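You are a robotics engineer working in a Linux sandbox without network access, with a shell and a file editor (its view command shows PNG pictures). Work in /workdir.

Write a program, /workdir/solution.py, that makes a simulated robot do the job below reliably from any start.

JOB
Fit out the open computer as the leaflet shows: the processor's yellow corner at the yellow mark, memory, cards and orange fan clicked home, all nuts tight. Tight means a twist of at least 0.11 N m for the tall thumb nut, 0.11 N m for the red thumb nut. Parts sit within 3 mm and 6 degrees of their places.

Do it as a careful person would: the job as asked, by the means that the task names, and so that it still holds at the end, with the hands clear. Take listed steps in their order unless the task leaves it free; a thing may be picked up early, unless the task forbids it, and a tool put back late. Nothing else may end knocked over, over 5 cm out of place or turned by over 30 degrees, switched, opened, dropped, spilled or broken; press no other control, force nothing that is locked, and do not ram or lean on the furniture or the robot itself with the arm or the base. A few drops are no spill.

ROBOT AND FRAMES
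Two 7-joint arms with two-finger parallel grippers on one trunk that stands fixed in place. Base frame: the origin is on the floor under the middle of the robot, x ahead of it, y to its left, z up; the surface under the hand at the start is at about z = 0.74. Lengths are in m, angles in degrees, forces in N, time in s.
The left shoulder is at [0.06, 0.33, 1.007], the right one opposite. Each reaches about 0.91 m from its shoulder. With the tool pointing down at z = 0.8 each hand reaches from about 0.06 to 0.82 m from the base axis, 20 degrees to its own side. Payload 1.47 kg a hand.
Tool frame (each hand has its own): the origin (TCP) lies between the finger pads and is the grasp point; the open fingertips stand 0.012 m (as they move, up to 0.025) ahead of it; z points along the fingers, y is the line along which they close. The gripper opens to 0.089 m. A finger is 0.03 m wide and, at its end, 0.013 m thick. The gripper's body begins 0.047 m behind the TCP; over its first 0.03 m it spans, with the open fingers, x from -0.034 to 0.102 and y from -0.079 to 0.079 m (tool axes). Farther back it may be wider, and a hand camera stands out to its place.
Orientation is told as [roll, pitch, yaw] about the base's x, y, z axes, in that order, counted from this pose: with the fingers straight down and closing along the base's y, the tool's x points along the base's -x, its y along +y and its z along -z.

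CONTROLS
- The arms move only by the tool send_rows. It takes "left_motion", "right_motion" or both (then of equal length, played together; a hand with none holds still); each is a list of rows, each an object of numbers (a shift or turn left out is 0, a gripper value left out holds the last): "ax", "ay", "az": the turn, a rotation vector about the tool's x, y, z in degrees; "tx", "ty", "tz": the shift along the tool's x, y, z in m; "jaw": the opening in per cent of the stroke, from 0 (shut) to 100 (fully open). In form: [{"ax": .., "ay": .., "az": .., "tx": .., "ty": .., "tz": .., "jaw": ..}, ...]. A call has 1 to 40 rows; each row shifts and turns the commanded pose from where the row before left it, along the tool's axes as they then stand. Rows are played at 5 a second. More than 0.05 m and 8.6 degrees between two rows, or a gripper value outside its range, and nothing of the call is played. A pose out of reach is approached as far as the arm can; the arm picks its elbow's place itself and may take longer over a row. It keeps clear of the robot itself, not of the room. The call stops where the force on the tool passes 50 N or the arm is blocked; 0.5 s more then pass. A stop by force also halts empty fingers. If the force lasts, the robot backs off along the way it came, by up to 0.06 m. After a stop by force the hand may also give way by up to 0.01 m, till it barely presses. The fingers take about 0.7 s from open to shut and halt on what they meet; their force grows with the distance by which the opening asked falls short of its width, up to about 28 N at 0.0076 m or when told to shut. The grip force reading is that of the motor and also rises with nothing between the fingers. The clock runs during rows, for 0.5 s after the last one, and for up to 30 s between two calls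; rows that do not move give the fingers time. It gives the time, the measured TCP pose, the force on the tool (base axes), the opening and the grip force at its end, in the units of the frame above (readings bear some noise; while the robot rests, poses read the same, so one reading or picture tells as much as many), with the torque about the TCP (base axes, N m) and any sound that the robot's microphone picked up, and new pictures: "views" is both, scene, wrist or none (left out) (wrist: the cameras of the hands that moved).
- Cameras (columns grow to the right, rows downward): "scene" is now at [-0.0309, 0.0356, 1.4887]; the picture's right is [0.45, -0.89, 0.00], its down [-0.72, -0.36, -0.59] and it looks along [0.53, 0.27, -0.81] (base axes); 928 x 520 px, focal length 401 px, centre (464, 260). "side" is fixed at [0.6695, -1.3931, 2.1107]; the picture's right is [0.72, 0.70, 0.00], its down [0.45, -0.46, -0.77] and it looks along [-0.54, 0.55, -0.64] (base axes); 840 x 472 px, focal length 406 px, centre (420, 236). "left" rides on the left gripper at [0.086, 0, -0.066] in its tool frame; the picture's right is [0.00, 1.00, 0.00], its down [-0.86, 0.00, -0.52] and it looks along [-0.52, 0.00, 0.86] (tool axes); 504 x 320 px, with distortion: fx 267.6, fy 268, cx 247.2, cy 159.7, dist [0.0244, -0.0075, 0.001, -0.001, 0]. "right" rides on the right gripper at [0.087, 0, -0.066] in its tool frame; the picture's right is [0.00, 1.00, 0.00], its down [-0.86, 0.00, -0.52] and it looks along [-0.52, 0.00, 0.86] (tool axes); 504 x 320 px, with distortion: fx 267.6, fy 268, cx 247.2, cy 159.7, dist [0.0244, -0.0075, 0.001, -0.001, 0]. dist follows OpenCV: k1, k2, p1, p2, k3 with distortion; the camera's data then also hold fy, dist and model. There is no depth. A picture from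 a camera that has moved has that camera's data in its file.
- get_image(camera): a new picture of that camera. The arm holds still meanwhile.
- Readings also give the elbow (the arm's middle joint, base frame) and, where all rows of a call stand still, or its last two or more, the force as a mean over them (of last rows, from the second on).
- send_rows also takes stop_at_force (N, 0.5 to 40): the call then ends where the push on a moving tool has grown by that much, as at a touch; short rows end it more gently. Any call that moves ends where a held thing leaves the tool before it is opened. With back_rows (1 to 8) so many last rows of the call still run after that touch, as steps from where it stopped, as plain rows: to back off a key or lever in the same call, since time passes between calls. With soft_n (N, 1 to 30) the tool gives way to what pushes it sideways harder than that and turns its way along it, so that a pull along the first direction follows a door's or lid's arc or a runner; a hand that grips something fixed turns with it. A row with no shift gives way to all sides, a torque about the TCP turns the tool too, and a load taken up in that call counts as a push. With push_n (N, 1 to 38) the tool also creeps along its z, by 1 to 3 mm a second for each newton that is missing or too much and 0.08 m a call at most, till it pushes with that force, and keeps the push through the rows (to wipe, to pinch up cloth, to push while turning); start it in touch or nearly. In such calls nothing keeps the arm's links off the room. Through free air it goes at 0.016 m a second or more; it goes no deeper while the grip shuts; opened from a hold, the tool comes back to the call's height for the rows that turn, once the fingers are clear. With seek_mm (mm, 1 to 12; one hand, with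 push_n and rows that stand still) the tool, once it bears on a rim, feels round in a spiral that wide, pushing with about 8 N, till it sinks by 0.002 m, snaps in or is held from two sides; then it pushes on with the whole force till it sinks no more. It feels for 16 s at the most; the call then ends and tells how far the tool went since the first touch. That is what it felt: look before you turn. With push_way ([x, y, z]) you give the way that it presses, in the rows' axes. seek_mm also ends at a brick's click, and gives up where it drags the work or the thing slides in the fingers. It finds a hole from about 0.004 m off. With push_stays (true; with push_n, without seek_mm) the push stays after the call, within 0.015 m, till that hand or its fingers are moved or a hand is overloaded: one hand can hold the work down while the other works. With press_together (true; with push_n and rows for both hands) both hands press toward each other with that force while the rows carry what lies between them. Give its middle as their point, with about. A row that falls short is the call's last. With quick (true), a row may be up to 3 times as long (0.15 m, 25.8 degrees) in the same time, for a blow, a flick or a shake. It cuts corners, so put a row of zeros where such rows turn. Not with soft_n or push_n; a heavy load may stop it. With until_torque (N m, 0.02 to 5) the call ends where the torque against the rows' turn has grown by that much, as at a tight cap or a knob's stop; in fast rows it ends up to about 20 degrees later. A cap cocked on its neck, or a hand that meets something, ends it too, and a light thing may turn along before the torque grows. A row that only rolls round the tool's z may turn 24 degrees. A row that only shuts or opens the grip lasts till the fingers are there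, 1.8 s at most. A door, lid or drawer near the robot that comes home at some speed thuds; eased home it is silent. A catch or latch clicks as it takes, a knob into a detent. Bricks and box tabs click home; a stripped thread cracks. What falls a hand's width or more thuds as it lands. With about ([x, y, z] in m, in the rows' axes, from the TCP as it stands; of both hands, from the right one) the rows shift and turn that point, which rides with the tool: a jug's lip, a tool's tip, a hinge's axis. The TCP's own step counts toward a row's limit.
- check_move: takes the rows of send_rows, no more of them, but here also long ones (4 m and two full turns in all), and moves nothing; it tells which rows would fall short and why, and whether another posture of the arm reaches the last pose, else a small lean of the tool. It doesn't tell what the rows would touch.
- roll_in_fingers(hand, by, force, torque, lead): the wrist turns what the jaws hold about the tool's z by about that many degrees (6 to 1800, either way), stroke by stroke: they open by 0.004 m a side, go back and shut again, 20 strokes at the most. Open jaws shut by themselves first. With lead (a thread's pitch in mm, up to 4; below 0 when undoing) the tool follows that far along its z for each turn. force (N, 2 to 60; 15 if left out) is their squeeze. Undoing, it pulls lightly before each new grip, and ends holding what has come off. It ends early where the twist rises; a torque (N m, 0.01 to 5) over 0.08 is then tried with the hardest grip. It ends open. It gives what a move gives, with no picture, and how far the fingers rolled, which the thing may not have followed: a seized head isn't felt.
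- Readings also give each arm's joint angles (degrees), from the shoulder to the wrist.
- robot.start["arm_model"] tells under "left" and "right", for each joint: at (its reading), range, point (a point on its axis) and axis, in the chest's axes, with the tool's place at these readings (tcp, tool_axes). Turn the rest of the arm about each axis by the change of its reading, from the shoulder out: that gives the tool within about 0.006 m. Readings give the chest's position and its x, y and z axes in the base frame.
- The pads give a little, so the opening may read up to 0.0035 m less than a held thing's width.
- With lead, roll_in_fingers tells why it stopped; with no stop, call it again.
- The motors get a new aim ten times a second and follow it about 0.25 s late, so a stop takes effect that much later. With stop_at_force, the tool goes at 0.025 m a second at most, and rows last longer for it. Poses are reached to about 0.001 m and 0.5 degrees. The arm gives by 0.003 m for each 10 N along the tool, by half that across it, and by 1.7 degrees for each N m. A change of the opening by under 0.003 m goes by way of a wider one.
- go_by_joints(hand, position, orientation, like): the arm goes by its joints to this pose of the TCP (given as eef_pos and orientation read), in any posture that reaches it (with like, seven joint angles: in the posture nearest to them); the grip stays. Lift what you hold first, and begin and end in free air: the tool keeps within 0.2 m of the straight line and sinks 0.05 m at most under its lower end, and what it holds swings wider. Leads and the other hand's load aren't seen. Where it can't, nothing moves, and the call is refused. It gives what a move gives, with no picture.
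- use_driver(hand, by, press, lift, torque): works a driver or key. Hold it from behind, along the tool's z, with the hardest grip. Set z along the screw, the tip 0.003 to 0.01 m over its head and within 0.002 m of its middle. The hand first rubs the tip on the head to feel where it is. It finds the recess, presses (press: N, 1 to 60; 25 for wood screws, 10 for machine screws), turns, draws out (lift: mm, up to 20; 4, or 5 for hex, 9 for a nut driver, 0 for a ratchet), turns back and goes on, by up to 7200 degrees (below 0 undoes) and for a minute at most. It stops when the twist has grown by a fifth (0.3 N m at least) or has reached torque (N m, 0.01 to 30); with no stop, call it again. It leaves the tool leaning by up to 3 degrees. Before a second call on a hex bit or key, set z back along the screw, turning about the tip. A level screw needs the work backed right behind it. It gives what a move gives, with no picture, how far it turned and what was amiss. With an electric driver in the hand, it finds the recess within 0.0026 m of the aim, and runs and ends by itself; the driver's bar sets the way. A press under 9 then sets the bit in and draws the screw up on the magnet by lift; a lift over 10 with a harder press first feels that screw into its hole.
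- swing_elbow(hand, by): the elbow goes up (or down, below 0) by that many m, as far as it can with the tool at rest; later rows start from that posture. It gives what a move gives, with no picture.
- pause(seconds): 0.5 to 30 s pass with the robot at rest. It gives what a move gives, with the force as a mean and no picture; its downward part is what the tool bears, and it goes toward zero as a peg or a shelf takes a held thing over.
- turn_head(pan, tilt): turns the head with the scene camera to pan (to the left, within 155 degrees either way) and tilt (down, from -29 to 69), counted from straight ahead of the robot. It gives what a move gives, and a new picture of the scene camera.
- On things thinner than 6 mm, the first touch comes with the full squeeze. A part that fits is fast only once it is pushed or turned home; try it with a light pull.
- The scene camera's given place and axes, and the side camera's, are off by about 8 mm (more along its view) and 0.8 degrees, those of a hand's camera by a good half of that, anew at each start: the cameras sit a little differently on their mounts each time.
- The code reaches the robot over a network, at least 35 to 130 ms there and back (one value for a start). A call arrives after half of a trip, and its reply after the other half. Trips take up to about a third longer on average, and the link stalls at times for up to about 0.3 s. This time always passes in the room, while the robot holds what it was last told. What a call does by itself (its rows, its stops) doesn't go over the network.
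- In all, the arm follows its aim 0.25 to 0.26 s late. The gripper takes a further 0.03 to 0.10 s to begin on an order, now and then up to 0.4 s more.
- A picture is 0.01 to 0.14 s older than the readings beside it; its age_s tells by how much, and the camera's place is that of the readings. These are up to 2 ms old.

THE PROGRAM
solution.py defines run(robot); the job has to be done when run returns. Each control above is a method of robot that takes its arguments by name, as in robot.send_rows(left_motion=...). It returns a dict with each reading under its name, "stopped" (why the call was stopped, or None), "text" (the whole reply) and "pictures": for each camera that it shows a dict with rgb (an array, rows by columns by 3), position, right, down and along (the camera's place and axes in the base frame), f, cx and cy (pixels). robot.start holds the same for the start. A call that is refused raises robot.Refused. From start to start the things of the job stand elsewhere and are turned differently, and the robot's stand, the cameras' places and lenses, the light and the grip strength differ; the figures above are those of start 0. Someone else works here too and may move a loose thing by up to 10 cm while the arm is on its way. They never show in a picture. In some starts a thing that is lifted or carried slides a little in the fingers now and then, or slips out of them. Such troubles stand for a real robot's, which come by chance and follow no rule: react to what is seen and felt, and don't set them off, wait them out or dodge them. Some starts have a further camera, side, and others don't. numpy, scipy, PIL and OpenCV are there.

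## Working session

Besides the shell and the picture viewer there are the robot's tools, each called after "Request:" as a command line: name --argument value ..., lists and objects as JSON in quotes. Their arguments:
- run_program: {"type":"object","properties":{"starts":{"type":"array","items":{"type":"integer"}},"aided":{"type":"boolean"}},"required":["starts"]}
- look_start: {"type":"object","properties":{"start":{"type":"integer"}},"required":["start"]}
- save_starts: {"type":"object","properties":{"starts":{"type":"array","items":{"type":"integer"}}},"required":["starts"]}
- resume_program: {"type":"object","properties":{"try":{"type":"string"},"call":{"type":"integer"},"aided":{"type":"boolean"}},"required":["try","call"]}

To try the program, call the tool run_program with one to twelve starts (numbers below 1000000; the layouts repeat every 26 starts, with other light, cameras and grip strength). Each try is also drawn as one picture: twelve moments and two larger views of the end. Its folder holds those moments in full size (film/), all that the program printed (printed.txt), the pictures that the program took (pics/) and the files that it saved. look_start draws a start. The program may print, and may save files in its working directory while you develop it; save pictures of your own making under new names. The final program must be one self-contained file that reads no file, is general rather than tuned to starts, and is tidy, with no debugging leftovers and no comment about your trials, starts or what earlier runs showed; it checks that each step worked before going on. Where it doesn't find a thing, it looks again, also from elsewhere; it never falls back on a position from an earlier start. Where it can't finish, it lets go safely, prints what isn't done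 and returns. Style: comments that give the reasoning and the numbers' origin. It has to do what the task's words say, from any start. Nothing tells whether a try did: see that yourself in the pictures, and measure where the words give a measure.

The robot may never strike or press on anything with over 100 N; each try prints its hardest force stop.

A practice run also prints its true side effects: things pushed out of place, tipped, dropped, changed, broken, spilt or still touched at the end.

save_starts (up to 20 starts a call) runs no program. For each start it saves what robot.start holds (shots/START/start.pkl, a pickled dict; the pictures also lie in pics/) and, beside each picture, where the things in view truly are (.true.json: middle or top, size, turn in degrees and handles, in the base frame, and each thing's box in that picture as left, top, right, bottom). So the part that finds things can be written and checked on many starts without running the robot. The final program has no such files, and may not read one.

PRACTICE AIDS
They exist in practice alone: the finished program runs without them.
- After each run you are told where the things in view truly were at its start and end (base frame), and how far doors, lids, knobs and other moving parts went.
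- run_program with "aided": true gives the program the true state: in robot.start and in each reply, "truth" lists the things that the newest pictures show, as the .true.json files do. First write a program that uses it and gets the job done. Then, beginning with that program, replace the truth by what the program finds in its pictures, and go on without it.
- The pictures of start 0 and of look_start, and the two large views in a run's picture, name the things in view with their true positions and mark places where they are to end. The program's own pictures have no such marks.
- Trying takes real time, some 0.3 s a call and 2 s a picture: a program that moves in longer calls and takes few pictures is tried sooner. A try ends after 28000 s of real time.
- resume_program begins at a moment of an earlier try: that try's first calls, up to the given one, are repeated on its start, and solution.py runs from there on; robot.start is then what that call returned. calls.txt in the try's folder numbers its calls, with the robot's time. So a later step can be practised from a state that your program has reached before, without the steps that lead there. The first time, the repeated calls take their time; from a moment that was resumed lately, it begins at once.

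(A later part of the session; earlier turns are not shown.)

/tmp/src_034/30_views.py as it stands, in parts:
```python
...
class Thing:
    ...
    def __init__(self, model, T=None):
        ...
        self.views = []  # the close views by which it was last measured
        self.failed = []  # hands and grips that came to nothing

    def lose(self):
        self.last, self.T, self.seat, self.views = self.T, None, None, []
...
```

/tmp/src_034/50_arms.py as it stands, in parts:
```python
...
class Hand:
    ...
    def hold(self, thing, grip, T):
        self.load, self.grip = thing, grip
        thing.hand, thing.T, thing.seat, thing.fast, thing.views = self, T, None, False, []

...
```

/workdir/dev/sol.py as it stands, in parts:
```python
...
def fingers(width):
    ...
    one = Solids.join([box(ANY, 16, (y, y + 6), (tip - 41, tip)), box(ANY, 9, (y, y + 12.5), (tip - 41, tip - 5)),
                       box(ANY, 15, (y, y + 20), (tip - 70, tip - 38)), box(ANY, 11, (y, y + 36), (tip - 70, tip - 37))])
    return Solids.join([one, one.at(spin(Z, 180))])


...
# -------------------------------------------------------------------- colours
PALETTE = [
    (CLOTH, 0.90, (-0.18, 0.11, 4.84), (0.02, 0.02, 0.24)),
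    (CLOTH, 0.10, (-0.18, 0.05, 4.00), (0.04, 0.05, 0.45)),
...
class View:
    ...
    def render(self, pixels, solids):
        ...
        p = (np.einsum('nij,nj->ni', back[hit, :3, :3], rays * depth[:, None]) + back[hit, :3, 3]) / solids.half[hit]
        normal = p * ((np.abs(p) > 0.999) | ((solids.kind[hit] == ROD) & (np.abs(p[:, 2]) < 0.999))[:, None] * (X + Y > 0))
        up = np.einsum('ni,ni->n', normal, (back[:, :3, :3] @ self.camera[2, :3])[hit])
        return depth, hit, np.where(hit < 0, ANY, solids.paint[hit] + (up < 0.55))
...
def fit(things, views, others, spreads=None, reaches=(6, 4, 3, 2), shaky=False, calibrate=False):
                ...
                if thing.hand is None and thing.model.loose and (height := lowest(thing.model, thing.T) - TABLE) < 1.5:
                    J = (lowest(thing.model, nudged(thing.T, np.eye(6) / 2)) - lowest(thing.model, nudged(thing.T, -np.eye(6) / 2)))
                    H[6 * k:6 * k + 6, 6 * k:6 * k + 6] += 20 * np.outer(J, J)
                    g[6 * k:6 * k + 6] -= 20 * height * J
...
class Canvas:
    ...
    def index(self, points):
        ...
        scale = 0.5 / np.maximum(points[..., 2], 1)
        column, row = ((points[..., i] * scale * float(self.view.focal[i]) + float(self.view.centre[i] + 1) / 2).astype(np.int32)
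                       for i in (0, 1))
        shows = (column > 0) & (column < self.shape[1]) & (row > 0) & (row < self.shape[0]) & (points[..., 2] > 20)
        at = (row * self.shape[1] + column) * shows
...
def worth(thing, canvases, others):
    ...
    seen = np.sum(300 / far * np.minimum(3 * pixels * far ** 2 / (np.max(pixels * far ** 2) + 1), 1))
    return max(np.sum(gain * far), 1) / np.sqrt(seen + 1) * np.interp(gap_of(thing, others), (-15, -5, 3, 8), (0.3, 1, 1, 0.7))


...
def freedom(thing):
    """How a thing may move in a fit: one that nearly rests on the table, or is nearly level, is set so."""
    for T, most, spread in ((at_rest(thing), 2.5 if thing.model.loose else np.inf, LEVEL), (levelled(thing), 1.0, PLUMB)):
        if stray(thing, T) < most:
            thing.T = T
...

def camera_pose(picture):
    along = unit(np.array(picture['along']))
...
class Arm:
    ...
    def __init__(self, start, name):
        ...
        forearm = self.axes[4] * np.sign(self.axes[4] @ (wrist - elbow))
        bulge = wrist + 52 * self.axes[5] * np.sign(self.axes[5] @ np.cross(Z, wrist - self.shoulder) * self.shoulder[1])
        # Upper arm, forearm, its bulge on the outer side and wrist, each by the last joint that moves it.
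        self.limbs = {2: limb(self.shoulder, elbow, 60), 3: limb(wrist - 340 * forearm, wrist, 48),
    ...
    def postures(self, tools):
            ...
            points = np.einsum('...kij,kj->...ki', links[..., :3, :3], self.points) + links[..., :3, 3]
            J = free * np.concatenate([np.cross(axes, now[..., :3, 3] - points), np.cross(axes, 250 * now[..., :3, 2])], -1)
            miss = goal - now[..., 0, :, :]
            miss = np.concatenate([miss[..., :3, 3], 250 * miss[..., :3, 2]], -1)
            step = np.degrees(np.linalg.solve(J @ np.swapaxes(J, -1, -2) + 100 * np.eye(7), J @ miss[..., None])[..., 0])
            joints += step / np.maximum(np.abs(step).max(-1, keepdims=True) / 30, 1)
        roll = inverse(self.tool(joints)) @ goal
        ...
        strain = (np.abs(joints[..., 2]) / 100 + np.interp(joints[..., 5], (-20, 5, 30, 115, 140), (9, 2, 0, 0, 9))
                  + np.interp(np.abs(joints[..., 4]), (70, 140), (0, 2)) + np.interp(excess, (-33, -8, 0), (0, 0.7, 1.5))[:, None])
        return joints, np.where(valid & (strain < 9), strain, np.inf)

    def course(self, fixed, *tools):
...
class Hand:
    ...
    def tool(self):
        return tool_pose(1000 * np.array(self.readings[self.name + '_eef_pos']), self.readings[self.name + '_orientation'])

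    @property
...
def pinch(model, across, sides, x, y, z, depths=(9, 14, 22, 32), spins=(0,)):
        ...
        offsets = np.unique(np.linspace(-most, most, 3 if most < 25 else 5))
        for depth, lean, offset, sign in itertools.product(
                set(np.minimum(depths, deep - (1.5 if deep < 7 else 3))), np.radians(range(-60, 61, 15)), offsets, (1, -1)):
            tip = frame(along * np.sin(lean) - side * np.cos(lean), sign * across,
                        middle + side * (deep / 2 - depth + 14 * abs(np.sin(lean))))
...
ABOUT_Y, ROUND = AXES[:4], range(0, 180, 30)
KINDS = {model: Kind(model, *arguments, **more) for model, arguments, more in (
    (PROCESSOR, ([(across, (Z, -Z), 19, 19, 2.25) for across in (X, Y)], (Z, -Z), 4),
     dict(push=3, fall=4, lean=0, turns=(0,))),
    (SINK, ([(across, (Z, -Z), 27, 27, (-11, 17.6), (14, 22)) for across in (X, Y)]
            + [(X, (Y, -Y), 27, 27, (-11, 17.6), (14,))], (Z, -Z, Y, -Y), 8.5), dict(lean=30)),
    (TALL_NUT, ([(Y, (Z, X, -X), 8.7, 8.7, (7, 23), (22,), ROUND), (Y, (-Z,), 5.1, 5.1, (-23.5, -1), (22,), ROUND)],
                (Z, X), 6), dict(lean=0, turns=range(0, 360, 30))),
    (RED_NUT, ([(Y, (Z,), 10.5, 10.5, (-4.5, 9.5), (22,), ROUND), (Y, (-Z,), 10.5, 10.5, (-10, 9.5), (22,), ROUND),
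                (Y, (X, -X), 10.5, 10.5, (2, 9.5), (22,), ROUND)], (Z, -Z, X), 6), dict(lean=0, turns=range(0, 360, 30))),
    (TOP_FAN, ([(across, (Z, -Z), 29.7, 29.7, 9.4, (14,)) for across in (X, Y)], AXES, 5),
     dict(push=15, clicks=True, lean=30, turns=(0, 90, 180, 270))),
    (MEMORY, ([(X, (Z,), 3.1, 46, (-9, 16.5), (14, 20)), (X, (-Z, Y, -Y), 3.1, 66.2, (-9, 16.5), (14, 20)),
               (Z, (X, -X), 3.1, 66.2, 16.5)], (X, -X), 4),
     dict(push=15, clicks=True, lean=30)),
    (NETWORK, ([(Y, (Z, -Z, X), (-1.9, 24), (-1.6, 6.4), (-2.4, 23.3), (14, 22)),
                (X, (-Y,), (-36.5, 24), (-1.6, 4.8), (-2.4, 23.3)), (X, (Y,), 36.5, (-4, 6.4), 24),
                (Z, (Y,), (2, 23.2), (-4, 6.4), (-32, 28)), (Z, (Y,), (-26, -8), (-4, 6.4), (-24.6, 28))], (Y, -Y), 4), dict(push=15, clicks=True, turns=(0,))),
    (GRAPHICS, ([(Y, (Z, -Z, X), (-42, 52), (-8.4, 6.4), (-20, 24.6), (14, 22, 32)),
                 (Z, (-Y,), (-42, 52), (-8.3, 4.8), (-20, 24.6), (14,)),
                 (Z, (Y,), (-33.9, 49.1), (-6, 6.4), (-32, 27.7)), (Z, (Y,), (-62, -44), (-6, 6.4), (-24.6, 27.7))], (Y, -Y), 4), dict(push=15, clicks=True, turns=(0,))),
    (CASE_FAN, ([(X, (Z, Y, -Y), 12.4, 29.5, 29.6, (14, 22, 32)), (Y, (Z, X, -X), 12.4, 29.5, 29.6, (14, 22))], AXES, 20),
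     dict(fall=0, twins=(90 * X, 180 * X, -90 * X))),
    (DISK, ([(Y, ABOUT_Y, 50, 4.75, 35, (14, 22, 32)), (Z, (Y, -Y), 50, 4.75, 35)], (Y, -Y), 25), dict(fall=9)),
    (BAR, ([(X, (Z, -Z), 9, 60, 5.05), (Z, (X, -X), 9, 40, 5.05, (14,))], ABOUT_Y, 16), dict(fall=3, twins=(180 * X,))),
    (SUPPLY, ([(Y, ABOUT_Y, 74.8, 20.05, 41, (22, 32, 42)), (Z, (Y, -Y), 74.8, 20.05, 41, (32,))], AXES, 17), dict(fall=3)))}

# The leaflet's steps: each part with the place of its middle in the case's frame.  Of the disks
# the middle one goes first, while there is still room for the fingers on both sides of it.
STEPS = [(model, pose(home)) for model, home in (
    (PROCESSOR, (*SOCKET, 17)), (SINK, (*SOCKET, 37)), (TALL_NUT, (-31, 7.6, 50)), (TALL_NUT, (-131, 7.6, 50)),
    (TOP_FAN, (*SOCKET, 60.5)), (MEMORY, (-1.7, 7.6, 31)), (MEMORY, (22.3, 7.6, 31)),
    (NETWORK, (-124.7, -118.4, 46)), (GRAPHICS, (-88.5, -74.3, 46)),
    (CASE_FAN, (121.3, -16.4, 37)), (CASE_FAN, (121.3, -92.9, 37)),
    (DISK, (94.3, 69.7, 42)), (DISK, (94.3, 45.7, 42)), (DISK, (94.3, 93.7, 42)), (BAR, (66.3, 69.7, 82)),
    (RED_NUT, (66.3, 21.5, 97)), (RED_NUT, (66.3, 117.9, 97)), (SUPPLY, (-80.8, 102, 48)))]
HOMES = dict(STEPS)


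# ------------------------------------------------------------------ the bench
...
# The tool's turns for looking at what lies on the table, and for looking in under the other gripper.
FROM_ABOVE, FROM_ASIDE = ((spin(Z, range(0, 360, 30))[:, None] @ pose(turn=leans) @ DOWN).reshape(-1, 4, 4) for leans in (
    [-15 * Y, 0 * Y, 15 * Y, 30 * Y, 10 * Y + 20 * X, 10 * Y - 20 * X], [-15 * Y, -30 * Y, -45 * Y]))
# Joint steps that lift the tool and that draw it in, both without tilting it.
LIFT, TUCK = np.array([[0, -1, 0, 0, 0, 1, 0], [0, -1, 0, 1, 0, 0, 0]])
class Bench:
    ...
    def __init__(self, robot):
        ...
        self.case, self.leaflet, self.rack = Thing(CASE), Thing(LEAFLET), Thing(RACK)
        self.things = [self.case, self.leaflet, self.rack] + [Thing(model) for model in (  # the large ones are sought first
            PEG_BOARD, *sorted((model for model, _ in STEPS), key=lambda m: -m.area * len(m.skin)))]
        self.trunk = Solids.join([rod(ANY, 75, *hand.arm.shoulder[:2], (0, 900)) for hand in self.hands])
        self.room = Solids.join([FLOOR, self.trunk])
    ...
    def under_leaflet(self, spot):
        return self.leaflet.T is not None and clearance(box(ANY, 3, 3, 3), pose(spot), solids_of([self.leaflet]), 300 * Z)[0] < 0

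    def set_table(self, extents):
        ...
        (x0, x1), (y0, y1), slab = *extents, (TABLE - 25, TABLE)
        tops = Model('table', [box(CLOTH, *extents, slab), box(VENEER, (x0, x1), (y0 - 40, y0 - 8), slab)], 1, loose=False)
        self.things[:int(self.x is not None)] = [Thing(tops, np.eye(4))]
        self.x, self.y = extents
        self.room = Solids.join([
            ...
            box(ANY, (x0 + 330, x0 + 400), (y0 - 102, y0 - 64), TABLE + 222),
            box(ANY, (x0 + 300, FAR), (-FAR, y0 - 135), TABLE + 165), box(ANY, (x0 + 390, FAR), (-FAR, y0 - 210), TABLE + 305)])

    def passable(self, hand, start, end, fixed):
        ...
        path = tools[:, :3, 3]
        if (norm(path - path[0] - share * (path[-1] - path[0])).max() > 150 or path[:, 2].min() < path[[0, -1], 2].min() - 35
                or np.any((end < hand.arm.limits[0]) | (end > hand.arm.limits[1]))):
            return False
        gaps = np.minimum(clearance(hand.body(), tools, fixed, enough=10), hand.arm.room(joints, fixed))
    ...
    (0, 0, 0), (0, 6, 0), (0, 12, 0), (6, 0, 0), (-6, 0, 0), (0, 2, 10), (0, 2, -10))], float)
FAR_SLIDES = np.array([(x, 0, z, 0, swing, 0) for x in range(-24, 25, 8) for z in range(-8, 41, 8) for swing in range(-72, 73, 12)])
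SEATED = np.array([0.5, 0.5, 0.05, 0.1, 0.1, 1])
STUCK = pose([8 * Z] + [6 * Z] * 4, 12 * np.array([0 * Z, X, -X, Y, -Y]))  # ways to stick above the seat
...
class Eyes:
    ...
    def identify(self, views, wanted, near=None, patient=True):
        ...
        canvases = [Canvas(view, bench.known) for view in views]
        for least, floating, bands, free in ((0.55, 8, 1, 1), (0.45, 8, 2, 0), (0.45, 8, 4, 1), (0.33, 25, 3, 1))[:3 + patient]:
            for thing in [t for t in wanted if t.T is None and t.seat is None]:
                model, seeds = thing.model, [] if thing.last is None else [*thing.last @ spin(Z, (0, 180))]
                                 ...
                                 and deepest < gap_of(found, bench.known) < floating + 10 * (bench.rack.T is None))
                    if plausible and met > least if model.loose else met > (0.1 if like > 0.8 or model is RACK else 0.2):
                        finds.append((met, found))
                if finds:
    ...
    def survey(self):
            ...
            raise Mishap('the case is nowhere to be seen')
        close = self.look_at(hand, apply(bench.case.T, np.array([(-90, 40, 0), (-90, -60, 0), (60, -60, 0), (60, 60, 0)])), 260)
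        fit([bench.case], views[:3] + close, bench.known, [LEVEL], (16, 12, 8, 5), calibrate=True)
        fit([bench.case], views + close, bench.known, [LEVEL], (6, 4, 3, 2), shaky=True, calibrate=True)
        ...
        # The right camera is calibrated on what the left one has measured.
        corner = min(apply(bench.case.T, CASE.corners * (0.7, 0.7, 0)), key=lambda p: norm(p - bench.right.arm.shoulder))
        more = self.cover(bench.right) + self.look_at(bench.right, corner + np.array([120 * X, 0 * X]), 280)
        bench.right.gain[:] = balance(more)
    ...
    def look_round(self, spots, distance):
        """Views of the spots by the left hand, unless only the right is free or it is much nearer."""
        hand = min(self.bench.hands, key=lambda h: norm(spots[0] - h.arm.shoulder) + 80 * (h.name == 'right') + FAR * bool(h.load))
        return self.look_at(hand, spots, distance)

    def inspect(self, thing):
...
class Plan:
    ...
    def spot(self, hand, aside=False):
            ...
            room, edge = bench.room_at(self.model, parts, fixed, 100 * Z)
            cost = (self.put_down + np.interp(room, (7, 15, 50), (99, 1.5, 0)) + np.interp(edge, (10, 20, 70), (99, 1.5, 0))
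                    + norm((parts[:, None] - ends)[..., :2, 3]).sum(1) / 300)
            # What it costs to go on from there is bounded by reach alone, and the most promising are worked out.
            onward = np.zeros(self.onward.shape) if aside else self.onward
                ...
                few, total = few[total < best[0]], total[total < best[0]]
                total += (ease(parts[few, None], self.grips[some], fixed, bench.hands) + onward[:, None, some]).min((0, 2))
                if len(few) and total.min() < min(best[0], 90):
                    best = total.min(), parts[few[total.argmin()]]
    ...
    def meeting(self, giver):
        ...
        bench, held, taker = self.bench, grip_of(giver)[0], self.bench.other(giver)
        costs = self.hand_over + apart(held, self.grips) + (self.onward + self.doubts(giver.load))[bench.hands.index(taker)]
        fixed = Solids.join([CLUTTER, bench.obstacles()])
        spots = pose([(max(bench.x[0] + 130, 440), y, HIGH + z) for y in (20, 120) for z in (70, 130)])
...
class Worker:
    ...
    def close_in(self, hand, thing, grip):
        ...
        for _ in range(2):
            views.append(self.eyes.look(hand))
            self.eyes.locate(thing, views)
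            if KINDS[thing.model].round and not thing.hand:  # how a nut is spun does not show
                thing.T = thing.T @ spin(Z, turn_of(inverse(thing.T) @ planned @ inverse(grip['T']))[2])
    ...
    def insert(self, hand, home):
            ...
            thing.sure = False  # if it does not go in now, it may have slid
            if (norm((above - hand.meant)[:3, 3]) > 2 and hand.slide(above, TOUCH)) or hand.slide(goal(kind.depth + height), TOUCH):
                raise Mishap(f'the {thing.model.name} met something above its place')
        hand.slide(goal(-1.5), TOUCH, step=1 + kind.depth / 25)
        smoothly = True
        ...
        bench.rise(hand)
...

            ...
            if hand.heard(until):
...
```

```bash
cd /workdir; cat > tmp/e.py <<'E'
import sys; sys.path.insert(0,'dev')
from sub import sub
sub('src/25_colours.py','''PALETTE = [
''','''# Each shade is a mix of a few tones: their share, and the mean and spread of their features().  They were
# taken from the hand cameras' pictures of each paint, after balancing by the table's colour.
PALETTE = [
''')
sub('src/20_models.py','''                       box(ANY, 15, (y, y + 20), (tip - 70, tip - 38)), box(ANY, 11, (y, y + 36), (tip - 70, tip - 37))])
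''','''                       box(ANY, 15, (y, y + 20), (tip - 70, tip - 38)),
                       box(ANY, 11, (y, y + 36), (tip - 70, tip - 37))])
''')
sub('src/30_views.py','''        normal = p * ((np.abs(p) > 0.999) | ((solids.kind[hit] == ROD) & (np.abs(p[:, 2]) < 0.999))[:, None] * (X + Y > 0))
''','''        curved = (solids.kind[hit] == ROD) & (np.abs(p[:, 2]) < 0.999)
        normal = p * ((np.abs(p) > 0.999) | curved[:, None] * (X + Y > 0))
''')
sub('src/35_fit.py','''                    J = (lowest(thing.model, nudged(thing.T, np.eye(6) / 2)) - lowest(thing.model, nudged(thing.T, -np.eye(6) / 2)))
''','''                    J = np.subtract(*(lowest(thing.model, nudged(thing.T, half * np.eye(6))) for half in (0.5, -0.5)))
''')
sub('src/40_search.py','''        column, row = ((points[..., i] * scale * float(self.view.focal[i]) + float(self.view.centre[i] + 1) / 2).astype(np.int32)
                       for i in (0, 1))
''','''        focal, centre = self.view.focal.tolist(), self.view.centre.tolist()
        column, row = ((points[..., i] * scale * focal[i] + (centre[i] + 1) / 2).astype(np.int32) for i in (0, 1))
''','''    return max(np.sum(gain * far), 1) / np.sqrt(seen + 1) * np.interp(gap_of(thing, others), (-15, -5, 3, 8), (0.3, 1, 1, 0.7))
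''','''    borne = np.interp(gap_of(thing, others), (-15, -5, 3, 8), (0.3, 1, 1, 0.7))
    return max(np.sum(gain * far), 1) / np.sqrt(seen + 1) * borne
''','''    for T, most, spread in ((at_rest(thing), 2.5 if thing.model.loose else np.inf, LEVEL), (levelled(thing), 1.0, PLUMB)):
''','''    for T, most, spread in ((at_rest(thing), 2.5 if thing.model.loose else np.inf, LEVEL), (levelled(thing), 1, PLUMB)):
''')
sub('src/50_arms.py','''        bulge = wrist + 52 * self.axes[5] * np.sign(self.axes[5] @ np.cross(Z, wrist - self.shoulder) * self.shoulder[1])
''','''        outward = np.cross(Z, wrist - self.shoulder) * self.shoulder[1]
        bulge = wrist + 52 * self.axes[5] * np.sign(self.axes[5] @ outward)
''','''            J = free * np.concatenate([np.cross(axes, now[..., :3, 3] - points), np.cross(axes, 250 * now[..., :3, 2])], -1)
''','''            J = free * np.concatenate([np.cross(axes, arm) for arm in (now[..., :3, 3] - points, 250 * now[..., :3, 2])], -1)
'''.replace('for arm in (now[..., :3, 3] - points, 250 * now[..., :3, 2])], -1)','for arm in levers], -1)').replace('            J = free','            levers = now[..., :3, 3] - points, 250 * now[..., :3, 2]\n            J = free'),
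'''            step = np.degrees(np.linalg.solve(J @ np.swapaxes(J, -1, -2) + 100 * np.eye(7), J @ miss[..., None])[..., 0])
''','''            damped = J @ np.swapaxes(J, -1, -2) + 100 * np.eye(7)
            step = np.degrees(np.linalg.solve(damped, J @ miss[..., None])[..., 0])
''','''                  + np.interp(np.abs(joints[..., 4]), (70, 140), (0, 2)) + np.interp(excess, (-33, -8, 0), (0, 0.7, 1.5))[:, None])
''','''                  + np.interp(np.abs(joints[..., 4]), (70, 140), (0, 2))
                  + np.interp(excess, (-33, -8, 0), (0, 0.7, 1.5))[:, None])
''','''        return tool_pose(1000 * np.array(self.readings[self.name + '_eef_pos']), self.readings[self.name + '_orientation'])
''','''        position = 1000 * np.array(self.readings[self.name + '_eef_pos'])
        return tool_pose(position, self.readings[self.name + '_orientation'])
''')
s=open('src/55_parts.py').read()
a=s.index('KINDS = {model'); b=s.index("# The leaflet's steps")
s=s[:a]+'''KINDS = {
    PROCESSOR: Kind(PROCESSOR, [(across, (Z, -Z), 19, 19, 2.25) for across in (X, Y)],
                    rests=(Z, -Z), depth=4, push=3, fall=4, lean=0, turns=(0,)),
    SINK: Kind(SINK, [*((across, (Z, -Z), 27, 27, (-11, 17.6), (14, 22)) for across in (X, Y)),
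                      (X, (Y, -Y), 27, 27, (-11, 17.6), (14,))],
               rests=(Z, -Z, Y, -Y), depth=8.5, lean=30),
    TALL_NUT: Kind(TALL_NUT, [(Y, (Z, X, -X), 8.7, 8.7, (7, 23), (22,), ROUND),
                              (Y, (-Z,), 5.1, 5.1, (-23.5, -1), (22,), ROUND)],
                   rests=(Z, X), depth=6, lean=0, turns=range(0, 360, 30)),
    RED_NUT: Kind(RED_NUT, [(Y, (Z,), 10.5, 10.5, (-4.5, 9.5), (22,), ROUND),
                            (Y, (-Z,), 10.5, 10.5, (-10, 9.5), (22,), ROUND),
                            (Y, (X, -X), 10.5, 10.5, (2, 9.5), (22,), ROUND)],
                  rests=(Z, -Z, X), depth=6, lean=0, turns=range(0, 360, 30)),
    TOP_FAN: Kind(TOP_FAN, [(across, (Z, -Z), 29.7, 29.7, 9.4, (14,)) for across in (X, Y)],
                  rests=AXES, depth=5, push=15, clicks=True, lean=30, turns=(0, 90, 180, 270)),
    MEMORY: Kind(MEMORY, [(X, (Z,), 3.1, 46, (-9, 16.5), (14, 20)), (X, (-Z, Y, -Y), 3.1, 66.2, (-9, 16.5), (14, 20)),
                          (Z, (X, -X), 3.1, 66.2, 16.5)],
                 rests=(X, -X), depth=4, push=15, clicks=True, lean=30),
    NETWORK: Kind(NETWORK, [(Y, (Z, -Z, X), (-1.9, 24), (-1.6, 6.4), (-2.4, 23.3), (14, 22)),
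                            (X, (-Y,), (-36.5, 24), (-1.6, 4.8), (-2.4, 23.3)), (X, (Y,), 36.5, (-4, 6.4), 24),
                            (Z, (Y,), (2, 23.2), (-4, 6.4), (-32, 28)), (Z, (Y,), (-26, -8), (-4, 6.4), (-24.6, 28))],
                  rests=(Y, -Y), depth=4, push=15, clicks=True, turns=(0,)),
    GRAPHICS: Kind(GRAPHICS, [(Y, (Z, -Z, X), (-42, 52), (-8.4, 6.4), (-20, 24.6), (14, 22, 32)),
                              (Z, (-Y,), (-42, 52), (-8.3, 4.8), (-20, 24.6), (14,)),
                              (Z, (Y,), (-33.9, 49.1), (-6, 6.4), (-32, 27.7)),
                              (Z, (Y,), (-62, -44), (-6, 6.4), (-24.6, 27.7))],
                   rests=(Y, -Y), depth=4, push=15, clicks=True, turns=(0,)),
    CASE_FAN: Kind(CASE_FAN, [(X, (Z, Y, -Y), 12.4, 29.5, 29.6, (14, 22, 32)),
                              (Y, (Z, X, -X), 12.4, 29.5, 29.6, (14, 22))],
                   rests=AXES, depth=20, fall=0, twins=(90 * X, 180 * X, -90 * X)),
    DISK: Kind(DISK, [(Y, ABOUT_Y, 50, 4.75, 35, (14, 22, 32)), (Z, (Y, -Y), 50, 4.75, 35)],
               rests=(Y, -Y), depth=25, fall=9),
    BAR: Kind(BAR, [(X, (Z, -Z), 9, 60, 5.05), (Z, (X, -X), 9, 40, 5.05, (14,))],
              rests=ABOUT_Y, depth=16, fall=3, twins=(180 * X,)),
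    SUPPLY: Kind(SUPPLY, [(Y, ABOUT_Y, 74.8, 20.05, 41, (22, 32, 42)), (Z, (Y, -Y), 74.8, 20.05, 41, (32,))],
                 rests=AXES, depth=17, fall=3)}

'''+s[b:]
open('src/55_parts.py','w').write(s)
sub('src/55_parts.py','''        for depth, lean, offset, sign in itertools.product(
                set(np.minimum(depths, deep - (1.5 if deep < 7 else 3))), np.radians(range(-60, 61, 15)), offsets, (1, -1)):
''','''        reached = set(np.minimum(depths, deep - (1.5 if deep < 7 else 3)))  # the tips stay off what bears the part
        for depth, lean, offset, sign in itertools.product(reached, np.radians(range(-60, 61, 15)), offsets, (1, -1)):
''')
sub('src/60_bench.py','''FROM_ABOVE, FROM_ASIDE = ((spin(Z, range(0, 360, 30))[:, None] @ pose(turn=leans) @ DOWN).reshape(-1, 4, 4) for leans in (
    [-15 * Y, 0 * Y, 15 * Y, 30 * Y, 10 * Y + 20 * X, 10 * Y - 20 * X], [-15 * Y, -30 * Y, -45 * Y]))
''','''FROM_ABOVE = leaning([-15 * Y, 0 * Y, 15 * Y, 30 * Y, 10 * Y + 20 * X, 10 * Y - 20 * X], 30)
FROM_ASIDE = leaning([-15 * Y, -30 * Y, -45 * Y], 30)
''','''        self.things = [self.case, self.leaflet, self.rack] + [Thing(model) for model in (  # the large ones are sought first
            PEG_BOARD, *sorted((model for model, _ in STEPS), key=lambda m: -m.area * len(m.skin)))]
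''','''        parts = sorted((model for model, _ in STEPS), key=lambda m: -m.area * len(m.skin))  # large ones are sought first
        self.things = [self.case, self.leaflet, self.rack, Thing(PEG_BOARD), *map(Thing, parts)]
''','''        return self.leaflet.T is not None and clearance(box(ANY, 3, 3, 3), pose(spot), solids_of([self.leaflet]), 300 * Z)[0] < 0
''','''        return (self.leaflet.T is not None
                and clearance(box(ANY, 3, 3, 3), pose(spot), solids_of([self.leaflet]), 300 * Z)[0] < 0)
''','''        tops = Model('table', [box(CLOTH, *extents, slab), box(VENEER, (x0, x1), (y0 - 40, y0 - 8), slab)], 1, loose=False)
        self.things[:int(self.x is not None)] = [Thing(tops, np.eye(4))]
''','''        tops = [box(CLOTH, *extents, slab), box(VENEER, (x0, x1), (y0 - 40, y0 - 8), slab)]
        self.things[:int(self.x is not None)] = [Thing(Model('table', tops, 1, loose=False), np.eye(4))]
''','''TABLE + 165), box(ANY, (x0 + 390''','''TABLE + 165),
            box(ANY, (x0 + 390''','''        if (norm(path - path[0] - share * (path[-1] - path[0])).max() > 150 or path[:, 2].min() < path[[0, -1], 2].min() - 35
''','''        if (norm(path - path[0] - share * (path[-1] - path[0])).max() > 150
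                or path[:, 2].min() < path[[0, -1], 2].min() - 35
''')
sub('src/50_arms.py','''def camera_pose(picture):''','''def leaning(leans, step):
    """The tool's turns with these leans (rotation vectors) from straight down, facing every `step` degrees."""
    return (spin(Z, range(0, 360, step))[:, None] @ pose(turn=leans) @ DOWN).reshape(-1, 4, 4)


def camera_pose(picture):''')
sub('src/62_eyes.py','''FAR_SLIDES = np.array([(x, 0, z, 0, swing, 0) for x in range(-24, 25, 8) for z in range(-8, 41, 8) for swing in range(-72, 73, 12)])
''','''FAR_SLIDES = np.array([(x, 0, z, 0, swing, 0) for x, z, swing in itertools.product(
    range(-24, 25, 8), range(-8, 41, 8), range(-72, 73, 12))])
''','''        for least, floating, bands, free in ((0.55, 8, 1, 1), (0.45, 8, 2, 0), (0.45, 8, 4, 1), (0.33, 25, 3, 1))[:3 + patient]:
''','''        rounds = (0.55, 8, 1, True), (0.45, 8, 2, False), (0.45, 8, 4, True), (0.33, 25, 3, True)
        for least, floating, bands, free in rounds[:3 + patient]:
''','''                    if plausible and met > least if model.loose else met > (0.1 if like > 0.8 or model is RACK else 0.2):
''','''                    faint = 0.1 if like > 0.8 or model is RACK else 0.2  # wood on wood has hardly any edges
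                    if plausible and met > least if model.loose else met > faint:
''','''        close = self.look_at(hand, apply(bench.case.T, np.array([(-90, 40, 0), (-90, -60, 0), (60, -60, 0), (60, 60, 0)])), 260)
''','''        quarters = np.array([(-90, 40, 0), (-90, -60, 0), (60, -60, 0), (60, 60, 0)])
        close = self.look_at(hand, apply(bench.case.T, quarters), 260)
''','''        corner = min(apply(bench.case.T, CASE.corners * (0.7, 0.7, 0)), key=lambda p: norm(p - bench.right.arm.shoulder))
''','''        corners = apply(bench.case.T, CASE.corners * (0.7, 0.7, 0))
        corner = corners[norm(corners - bench.right.arm.shoulder).argmin()]
''','''        hand = min(self.bench.hands, key=lambda h: norm(spots[0] - h.arm.shoulder) + 80 * (h.name == 'right') + FAR * bool(h.load))
''','''        hand = min(self.bench.hands,
                   key=lambda h: (bool(h.load), norm(spots[0] - h.arm.shoulder) + 80 * (h.name == 'right')))
''')
sub('src/70_plan.py','''            cost = (self.put_down + np.interp(room, (7, 15, 50), (99, 1.5, 0)) + np.interp(edge, (10, 20, 70), (99, 1.5, 0))
                    + norm((parts[:, None] - ends)[..., :2, 3]).sum(1) / 300)
''','''            cost = (np.interp(room, (7, 15, 50), (99, 1.5, 0)) + np.interp(edge, (10, 20, 70), (99, 1.5, 0))
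                    + self.put_down + norm((parts[:, None] - ends)[..., :2, 3]).sum(1) / 300)
''','''                total += (ease(parts[few, None], self.grips[some], fixed, bench.hands) + onward[:, None, some]).min((0, 2))
''','''                picks = ease(parts[few, None], self.grips[some], fixed, bench.hands)
                total += (picks + onward[:, None, some]).min((0, 2))
''','''        costs = self.hand_over + apart(held, self.grips) + (self.onward + self.doubts(giver.load))[bench.hands.index(taker)]
''','''        onward = (self.onward + self.doubts(giver.load))[bench.hands.index(taker)]
        costs = self.hand_over + apart(held, self.grips) + onward
''')
sub('src/80_work.py','''            if (norm((above - hand.meant)[:3, 3]) > 2 and hand.slide(above, TOUCH)) or hand.slide(goal(kind.depth + height), TOUCH):
''','''            if (norm((above - hand.meant)[:3, 3]) > 2 and hand.slide(above, TOUCH)
                    or hand.slide(goal(kind.depth + height), TOUCH)):
''','''        share = self.eyes.locate_seated(thing, views + [self.eyes.look(hand)], home @ pose((kind.depth - 1) * kind.round * Z))
''','''        views.append(self.eyes.look(hand))
        share = self.eyes.locate_seated(thing, views, home @ pose((kind.depth - 1) * kind.round * Z))
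''','''            hand.call('roll_in_fingers', hand=hand.name, by=int(900 * sign), force=20, torque=torque, lead=float(PITCH * sign))
''','''            hand.call('roll_in_fingers', hand=hand.name, by=int(900 * sign), force=20, torque=torque,
                      lead=float(PITCH * sign))
''','''"""Draw a part that cannot be gripped where it lies to where it can, or else toward the robot and into the open."""''',
'''"""Draw a part that cannot be gripped to where it can, or else toward the robot and into the open."""''',
'''        blocked += 50 * (np.isinf(hand.arm.course(fixed, shifted(tools, -ways / 2), tools)[1].min(1)) | (edge < min(edge[0], 15)))
''','''        strain = hand.arm.course(fixed, shifted(tools, -ways / 2), tools)[1].min(1)
        blocked += 50 * (np.isinf(strain) | (edge < min(edge[0], 15)))
''','''"""Draw the top of a part that is nearly home over its place; press till it clicks, or rub it round till it drops in."""''',
'''"""Draw the top of a part that is nearly home over its place; press till it clicks, or rub till it drops in."""''',
'''        turns = (spin(Z, range(0, 360, 15))[:, None] @ pose(turn=leans) @ DOWN).reshape(-1, 4, 4)
''','''        turns = leaning(leans, 15)
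''')
E
cp dev/sol.py /tmp/sol_pre_tidy.py; python3 tmp/e.py; dev/build.sh; awk 'length>120{print FILENAME":"FNR":"$0}' src/*.py; cat > tmp/cmp.py <<'E'
import importlib.util, numpy as np
def L(p):
    s=importlib.util.spec_from_file_location('m',p); m=importlib.util.module_from_spec(s); s.loader.exec_module(m); return m
a,b=L('/tmp/sol_pre_tidy.py'),L('/workdir/dev/sol.py')
for (m,k),(n,j) in zip(a.KINDS.items(),b.KINDS.items()):
    assert m.name==n.name
    for key,v in vars(k).items():
        w=getattr(j,key)
        assert (v is None and w is None) or np.array_equal(v,w),(m.name,key)
assert np.allclose(a.FROM_ABOVE,b.FROM_ABOVE) and np.allclose(a.FROM_ASIDE,b.FROM_ASIDE); print('same')
E
python3 tmp/cmp.py; cat tmp/dry?.txt | cut -c1-420
```

```text
src/60_bench.py:25:        parts = sorted((model for model, _ in STEPS), key=lambda m: -m.area * len(m.skin))  # large ones are sought first
same
2 cpu 74 t 1644 go 69  proc:L3i heat:Li tall:L15v15 tall:Li tall:L45v45 tall:Li oran:Li memo:L15i15 memo:L15i15 netw:Li grap:Li case:Li case:Li disk:Li disk:Li disk:L45i45 clam:Li red:R15v15 red:Li red:L45v45 red:Li powe:Li
```

```bash
cd /workdir; cat > tmp/e.py <<'E'
import sys; sys.path.insert(0,'dev')
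from sub import sub
sub('src/60_bench.py','''        parts = sorted((model for model, _ in STEPS), key=lambda m: -m.area * len(m.skin))  # large ones are sought first
''','''        parts = sorted((model for model, _ in STEPS), key=lambda m: -m.area * len(m.skin))  # to seek large ones first
''')
sub('src/30_views.py','''        self.failed = []  # hands and grips that came to nothing
''','''        self.failed = []  # hands and grips that came to nothing
        self.stuck = 0  # how often no good grip has been found since it was last in a hand
''')
sub('src/50_arms.py','''thing.hand, thing.T, thing.seat, thing.fast, thing.views = self, T, None, False, []''',
'''thing.hand, thing.T, thing.seat, thing.fast, thing.views, thing.stuck = self, T, None, False, [], 0''')
sub('src/80_work.py','''            return self.drag(thing, plan)
''','''            thing.stuck += 1
            if thing.stuck > MISHAPS:
                raise Mishap(f'there is no way to grip the {thing.model.name}')
            return self.drag(thing, plan) if thing.stuck > 1 else self.eyes.inspect(thing)  # first a second look
''','''3 * RANDOM.random(len(cost))  # so that a second try differs from the first''','''2 * thing.stuck * RANDOM.random(len(cost))  # each try is bolder than the last''')
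E
python3 tmp/e.py; dev/build.sh; cat dev/hooks.py | head -130; sleep 420; cat tmp/dry?.txt | cut -c1-420
```

```text
# ======================================================== development hooks (not in the final program)
import os, pickle, time, traceback, builtins
np.set_printoptions(precision=1, suppress=True, linewidth=200)
_ST = int(os.getcwd().rsplit('start', 1)[1].split('_')[0])
_LOG, _REC = open('log.txt', 'w'), open('rec.pkl', 'wb')
class _G: t = 0; calls = 0; truth = []; views = 0; depth = 0; met = []; bench = None; short = []; side = None
def _log(*a): builtins.print(f'{_G.t:6.1f} c{time.process_time():4.0f} #{_G.calls:<4}' + '  ' * _G.depth, *a, file=_LOG, flush=True)
def _rec(*a):
    global _REC
    if _REC.tell() > 30e6: _G.part = getattr(_G, 'part', 0) + 1; _REC = open(f'rec{_G.part}.pkl', 'wb')
    pickle.dump(a, _REC); _REC.flush()
def print(*s):
    s = ' '.join(s)
    _log('PRINT', s)
    _G.short.append(f'[{_G.t:.0f} ' + s.split(': ', 1)[-1].replace('the ', '')[:60] + ']')
def _arr(s): return s.T, s.half, s.kind, s.paint
def _state():
    b = _G.bench
    return dict(things=[(t.model.name, t.T, t.hand and t.hand.name, t.seat, t.sure, t.last) for t in b.things], tviews=[[v.id for v in t.views] for t in b.things], x=b.x, y=b.y, room=_arr(b.room),
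                mounts={h.name: h.mount.copy() for h in b.hands}, gains={h.name: h.gain.copy() for h in b.hands}, calls=_G.calls, t=_G.t,
                hands={h.name: (h.aim, h.grip, MOUNT) for h in b.hands}, readings={k: v for k, v in b.left.readings.items() if k not in ('pictures', 'truth')})
def _versus(t):
    if t.T is None: return 'LOST'
    T = _G.bench.place(t); n = 'open computer case' if t.model is CASE else t.model.name
    c = [l for l in _G.truth if l['name'] == n]; tilt = angle(T[:3, 2], Z); yaw = np.degrees(np.arctan2(T[1, 0], T[0, 0]))
    if not c: return f'at {T[:3, 3]} yaw {yaw:.0f} tilt {tilt:.0f}'
    l = min(c, key=lambda l: norm(np.array(l['centre']) * 1e3 - T[:3, 3]))
    d = T[:3, 3] - np.array(l['centre']) * 1e3 + (47 * Z if t.model is CASE else 0)
    return f"err {d} yaw {yaw:.0f}/{l['yaw']:.0f} tilt {tilt:.0f}/{l['tilt']}" + (' BAD' if norm(d) > 3.2 else '')
class _Robot:
    def __init__(s, r): s.r, s.start, s.Refused = r, r.start, r.Refused
    def __getattr__(s, name):
        def call(**a):
            try: out = getattr(s.r, name)(**a)
            except s.Refused as e:
                _G.calls += 1; _log('REFUSED', name, str(e)[:100], np.array(a.get('position', 0)) * 1e3, np.array(a.get('orientation', 0)), np.array(a.get('like', 0)).round()); raise
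            _G.calls += 1
            if name == 'get_image':
                _G.truth = out.get('truth') or []; return out
            t0, _G.t = _G.t, out['time_s']
            h = a.get('hand') or ('left' if 'left_motion' in a else 'right'); rows = a.get(h + '_motion', [])
            what = ' '.join(f'{k}={v}' for k, v in a.items() if k in ('stop_at_force', 'push_n', 'seek_mm', 'soft_n', 'by', 'torque'))
            d = np.sum([[r.get(k, 0) for k in ('tx', 'ty', 'tz')] for r in rows], 0) * 1e3 if rows else ''
            jaw = [round(r['jaw'] * .89, 1) for r in rows if 'jaw' in r] or ''
            text = [x for x in out['text'].split('\n') if not x.startswith(('left joints', 'right joints', 'left_', 'right_', 'time_s', 'chest', 'head', 'truth', 'It is shown'))]
            _log('.', name[:2], h[0], len(rows) or '', d, jaw, what, '->', np.array(out[h + '_eef_pos']) * 1e3, np.array(out[h + '_orientation']), 'F', np.array(out[h + '_force']),
                 f"w{out[h + '_width'] * 1e3:.1f} dt{_G.t - t0:.1f}", 'STOP' if out['stopped'] else '', ' | '.join(text)[:260])
            return out
        return call
def _wrap(cls, name, before=None, after=None):
    f = getattr(cls, name)
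    def g(self, *a, **k):
        if before: before(*a)
        _G.depth += 1
        try: out = f(self, *a, **k)
        finally: _G.depth -= 1
        if after: after(out, *a)
        return out
    setattr(cls, name, g)
_fit = fit
def fit(*a, **k):
    out = _fit(*a, **k); _G.met.append(out); return out
_search = search
def search(model, *a):
    found, like, met = out = _search(model, *a)
    _log('search', model.name, f'like {like:.2f} met {met:.2f} gap {gap_of(found, _G.bench.known):.0f}', _versus(found)); return out
def _looked(v, hand):
    v.id = _G.views; _G.views += 1
    _rec('view', v.id, dict(hand=hand.name, tools={h.name: T.copy() for h, T in v.tools.items()}, grippers=_arr(v.grippers), focal=v.focal, centre=v.centre,
                            png=cv2.imencode('.png', v.rgb, [cv2.IMWRITE_PNG_COMPRESSION, 1])[1], truth=_G.truth, calls=_G.calls))
    _log('view', v.id, hand.name)
_ix = lambda t: _G.bench.things.index(t)
_tilt = lambda T: f'{angle(T[:3, 2], -Z):.0f}'
_wrap(Eyes, 'look', None, _looked)
def _locating(name):
    f = getattr(Eyes, name)
    def g(self, t, views, *a):
        _G.met = []; T0 = t.T; _rec(name, _ix(t), [v.id for v in views], a, _state())
        try: return f(self, t, views, *a)
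        finally: _log(name, t.model.name, 'held' if t.hand else '', [v.id for v in views], 'met', ' '.join(f'{m[0] * 100:.0f}' for m in _G.met[-9:]), f'of {_G.met[-1][1] if _G.met else 0:.0f}',
                      *(('moved', (t.T - T0)[:3, 3], turn_of(t.T @ inverse(T0))) if t.T is not None else ()), _versus(t))
    setattr(Eyes, name, g)
for _n in ('locate', 'locate_held', 'locate_seated', 'locate_nut', 'measure'): _locating(_n)
_wrap(Eyes, 'identify', lambda views, wanted, near=None, patient=1: (_rec('identify', [_ix(t) for t in wanted], [v.id for v in views], near, _state()), _log('identify', [v.id for v in views], near)))
_wrap(Eyes, 'inspect', lambda t: (_rec('inspect', _ix(t), _G.views, None, _state()), _log('INSPECT', t.model.name)), lambda out, t: _log('inspected', t.model.name, t.sure, _versus(t)))
_wrap(Eyes, 'inspect_held', lambda h: _act('held?'))
_wrap(Eyes, 'survey', None, lambda out: _rec('surveyed', _state()))
def _act(s): _G.short.append(s); _log(s.upper()); _rec('act', s, _state())
_wrap(Worker, 'take', lambda h, t, g: (_act(('>' if t.hand else t.model.name[:4] + ':') + h.name[0].upper() + _tilt(_G.bench.place(t) @ g['T'])), _log('grip', g['T'][:3, 1:].T.ravel(), g['width'])))
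_wrap(Worker, 'put_down', lambda h, p: _act('v' + _tilt(p @ inverse(h.load.T))))
_wrap(Worker, 'insert', lambda h, p: _act('i' + _tilt(_G.bench.case.T @ p @ inverse(h.load.T))))
_wrap(Worker, 'press', lambda *a: _act('press'))
_wrap(Worker, 'drag', lambda *a: _act('drag'))
_wrap(Worker, 'screw', lambda *a: _act('s'), lambda out, *a: _log('screwed', out))
_wrap(Worker, 'unscrew', lambda *a: _act('unscrew'))
_wrap(Worker, 'recover', lambda *a: _log('RECOVER'))
_wrap(Worker, 'fit_part', lambda m, h: (_log('=====', m.name), _rec('step', m.name, _state())))
_wrap(Worker, 'is_home', None, lambda out, t, home, *a: _log('is_home', out, *_G.worker.miss(t, home)))
_init = Worker.__init__
def _winit(self, robot): _init(self, robot); _G.bench, _G.worker = self.bench, self
Worker.__init__ = _winit
_run = run
def run(robot):
    robot = _Robot(robot)
    try: dev_run(robot)
    except Exception: _log(traceback.format_exc()); _G.short.append('EXC ' + ' | '.join(traceback.format_exc().strip().split('\n')[-4:])[-300:])
    if _G.bench: _rec('end', _state())
    builtins.print(f't {_G.t:.0f} cpu {time.process_time():.0f} views {_G.views}', ' '.join(_G.short)[:900])
def dev_run(robot): _run(robot)
2 cpu 74 t 1644 go 69  proc:L3i heat:Li tall:L15v15 tall:Li tall:L45v45 tall:Li oran:Li memo:L15i15 memo:L15i15 netw:Li grap:Li case:Li case:Li disk:Li disk:Li disk:L45i45 clam:Li red:R15v15 red:Li red:L45v45 red:Li powe:Li
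12 cpu 47 t 1569 go 68  proc:R15v15 proc:Li heat:L30i30 tall:Li tall:Li oran:Li memo:L15i15 memo:L15i15 netw:Li grap:Li case:Li case:Li disk:Li disk:Li disk:L15i15 clam:Li red:Li red:R30v30 red:Li powe:Li
17 cpu 111 t 1707 go 75  proc:Rv proc:Li heat:Li tall:Li tall:Li oran:Li memo:L15i15 memo:L15i15 netw:L1>R46i45 grap:L>R45i30 case:Li case:L4i disk:Li disk:Li disk:L30i30 clam:Li red:L15v15 red:Li red:R45v45 red:Li powe:Li
23 cpu 60 t 1545 go 60  proc:R30v30 proc:Li heat:Li tall:Li tall:L15v15 tall:Li oran:Li memo:L15i15 memo:L15i15 netw:Li grap:Li[missing] FAIL(case fan)  FAIL(case fan)  disk:L1i disk:L2i disk:L14i15 clam:Li red:L30v30 red:Li red:L45v45 red:Li powe:Li
6 cpu 70 t 1606 go 60  proc:L41v30 proc:Li heat:Li tall:Li tall:L15v15 tall:Li oran:Li memo:Li memo:L15i15 netw:Li grap:Li case:Li case:Li disk:Li disk:Li disk:Li clam:Li red:Ri red:L15v15 red:Li powe:Li
8 cpu 89 t 1638 go 63  proc:R15v15 proc:Li heat:Li tall:L15v15 tall:Li tall:L15v15 tall:Li oran:Li memo:Li memo:L16i15 netw:L11>R46i15 grap:Li case:Li case:Li disk:Li disk:Li disk:Li clam:Li red:Li red:Li powe:Li
9 cpu 78 t 1575 go 57  proc:Li heat:Li tall:Li tall:L30v30 tall:Li oran:Li memo:L15i15 memo:Li netw:Li grap:Li case:Li case:Li disk:Li disk:Li disk:L15i15 clam:Li red:L30v30 red:Li red:L30v30 red:Li powe:Li
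18 cpu 113 t 1590 go 57  proc:L15v15 proc:Li heat:Li tall:Li tall:L30v30 tall:Li oran:Li memo:L15i15 memo:L15i15 netw:L11i grap:L9>R46i15 case:Li case:Li disk:Li disk:Li disk:Li clam:Li red:L5i red:L5i powe:Li
16 cpu 82 t 1597 go 58  proc:Li heat:Li tall:Li tall:Li oran:Li memo:L15i15 memo:L15i15 netw:L5>R46i30 grap:Li case:Li case:Li disk:Li disk:Li disk:Li clam:Li red:L15v15 red:Li red:L15v15 red:Li powe:Li
19 cpu 75 t 1608 go 65  proc:L14i heat:Li tall:Li tall:L30v30 tall:Li oran:Li memo:Li memo:L15i15 netw:L30>R61i15 grap:Li case:Li case:Li disk:Li disk:Li disk:L1i clam:Li red:Li red:L15v15 red:Li powe:Li
20 cpu 71 t 1652 go 63  proc:Rv proc:Li heat:Li tall:Li tall:L15v15 tall:Li oran:Li memo:Li memo:L15i15 netw:Li grap:Li case:Li case:Li disk:Li disk:Li disk:Li clam:Li red:L30v30 red:Li red:R45v45 red:Li powe:Li
21 cpu 94 t 1573 go 61 [missing] FAIL(processor)  heat:Li tall:Li tall:R15v15 tall:Li oran:Li memo:L15i15 memo:L15i15 netw:L>R46i45 grap:Li case:Li case:L15i15 disk:Li disk:Li disk:Li clam:Li red:R15v15 red:Li red:L15v15 red:Li powe:Li
22 cpu 93 t 1599 go 61  proc:Rv proc:Li heat:Li tall:Li tall:Li oran:Li memo:Li memo:Li netw:L23i30 grap:Li case:Li case:Li disk:Li disk:L2i disk:L2i clam:Li red:Li red:R30>L74v30 red:Li powe:Li
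```

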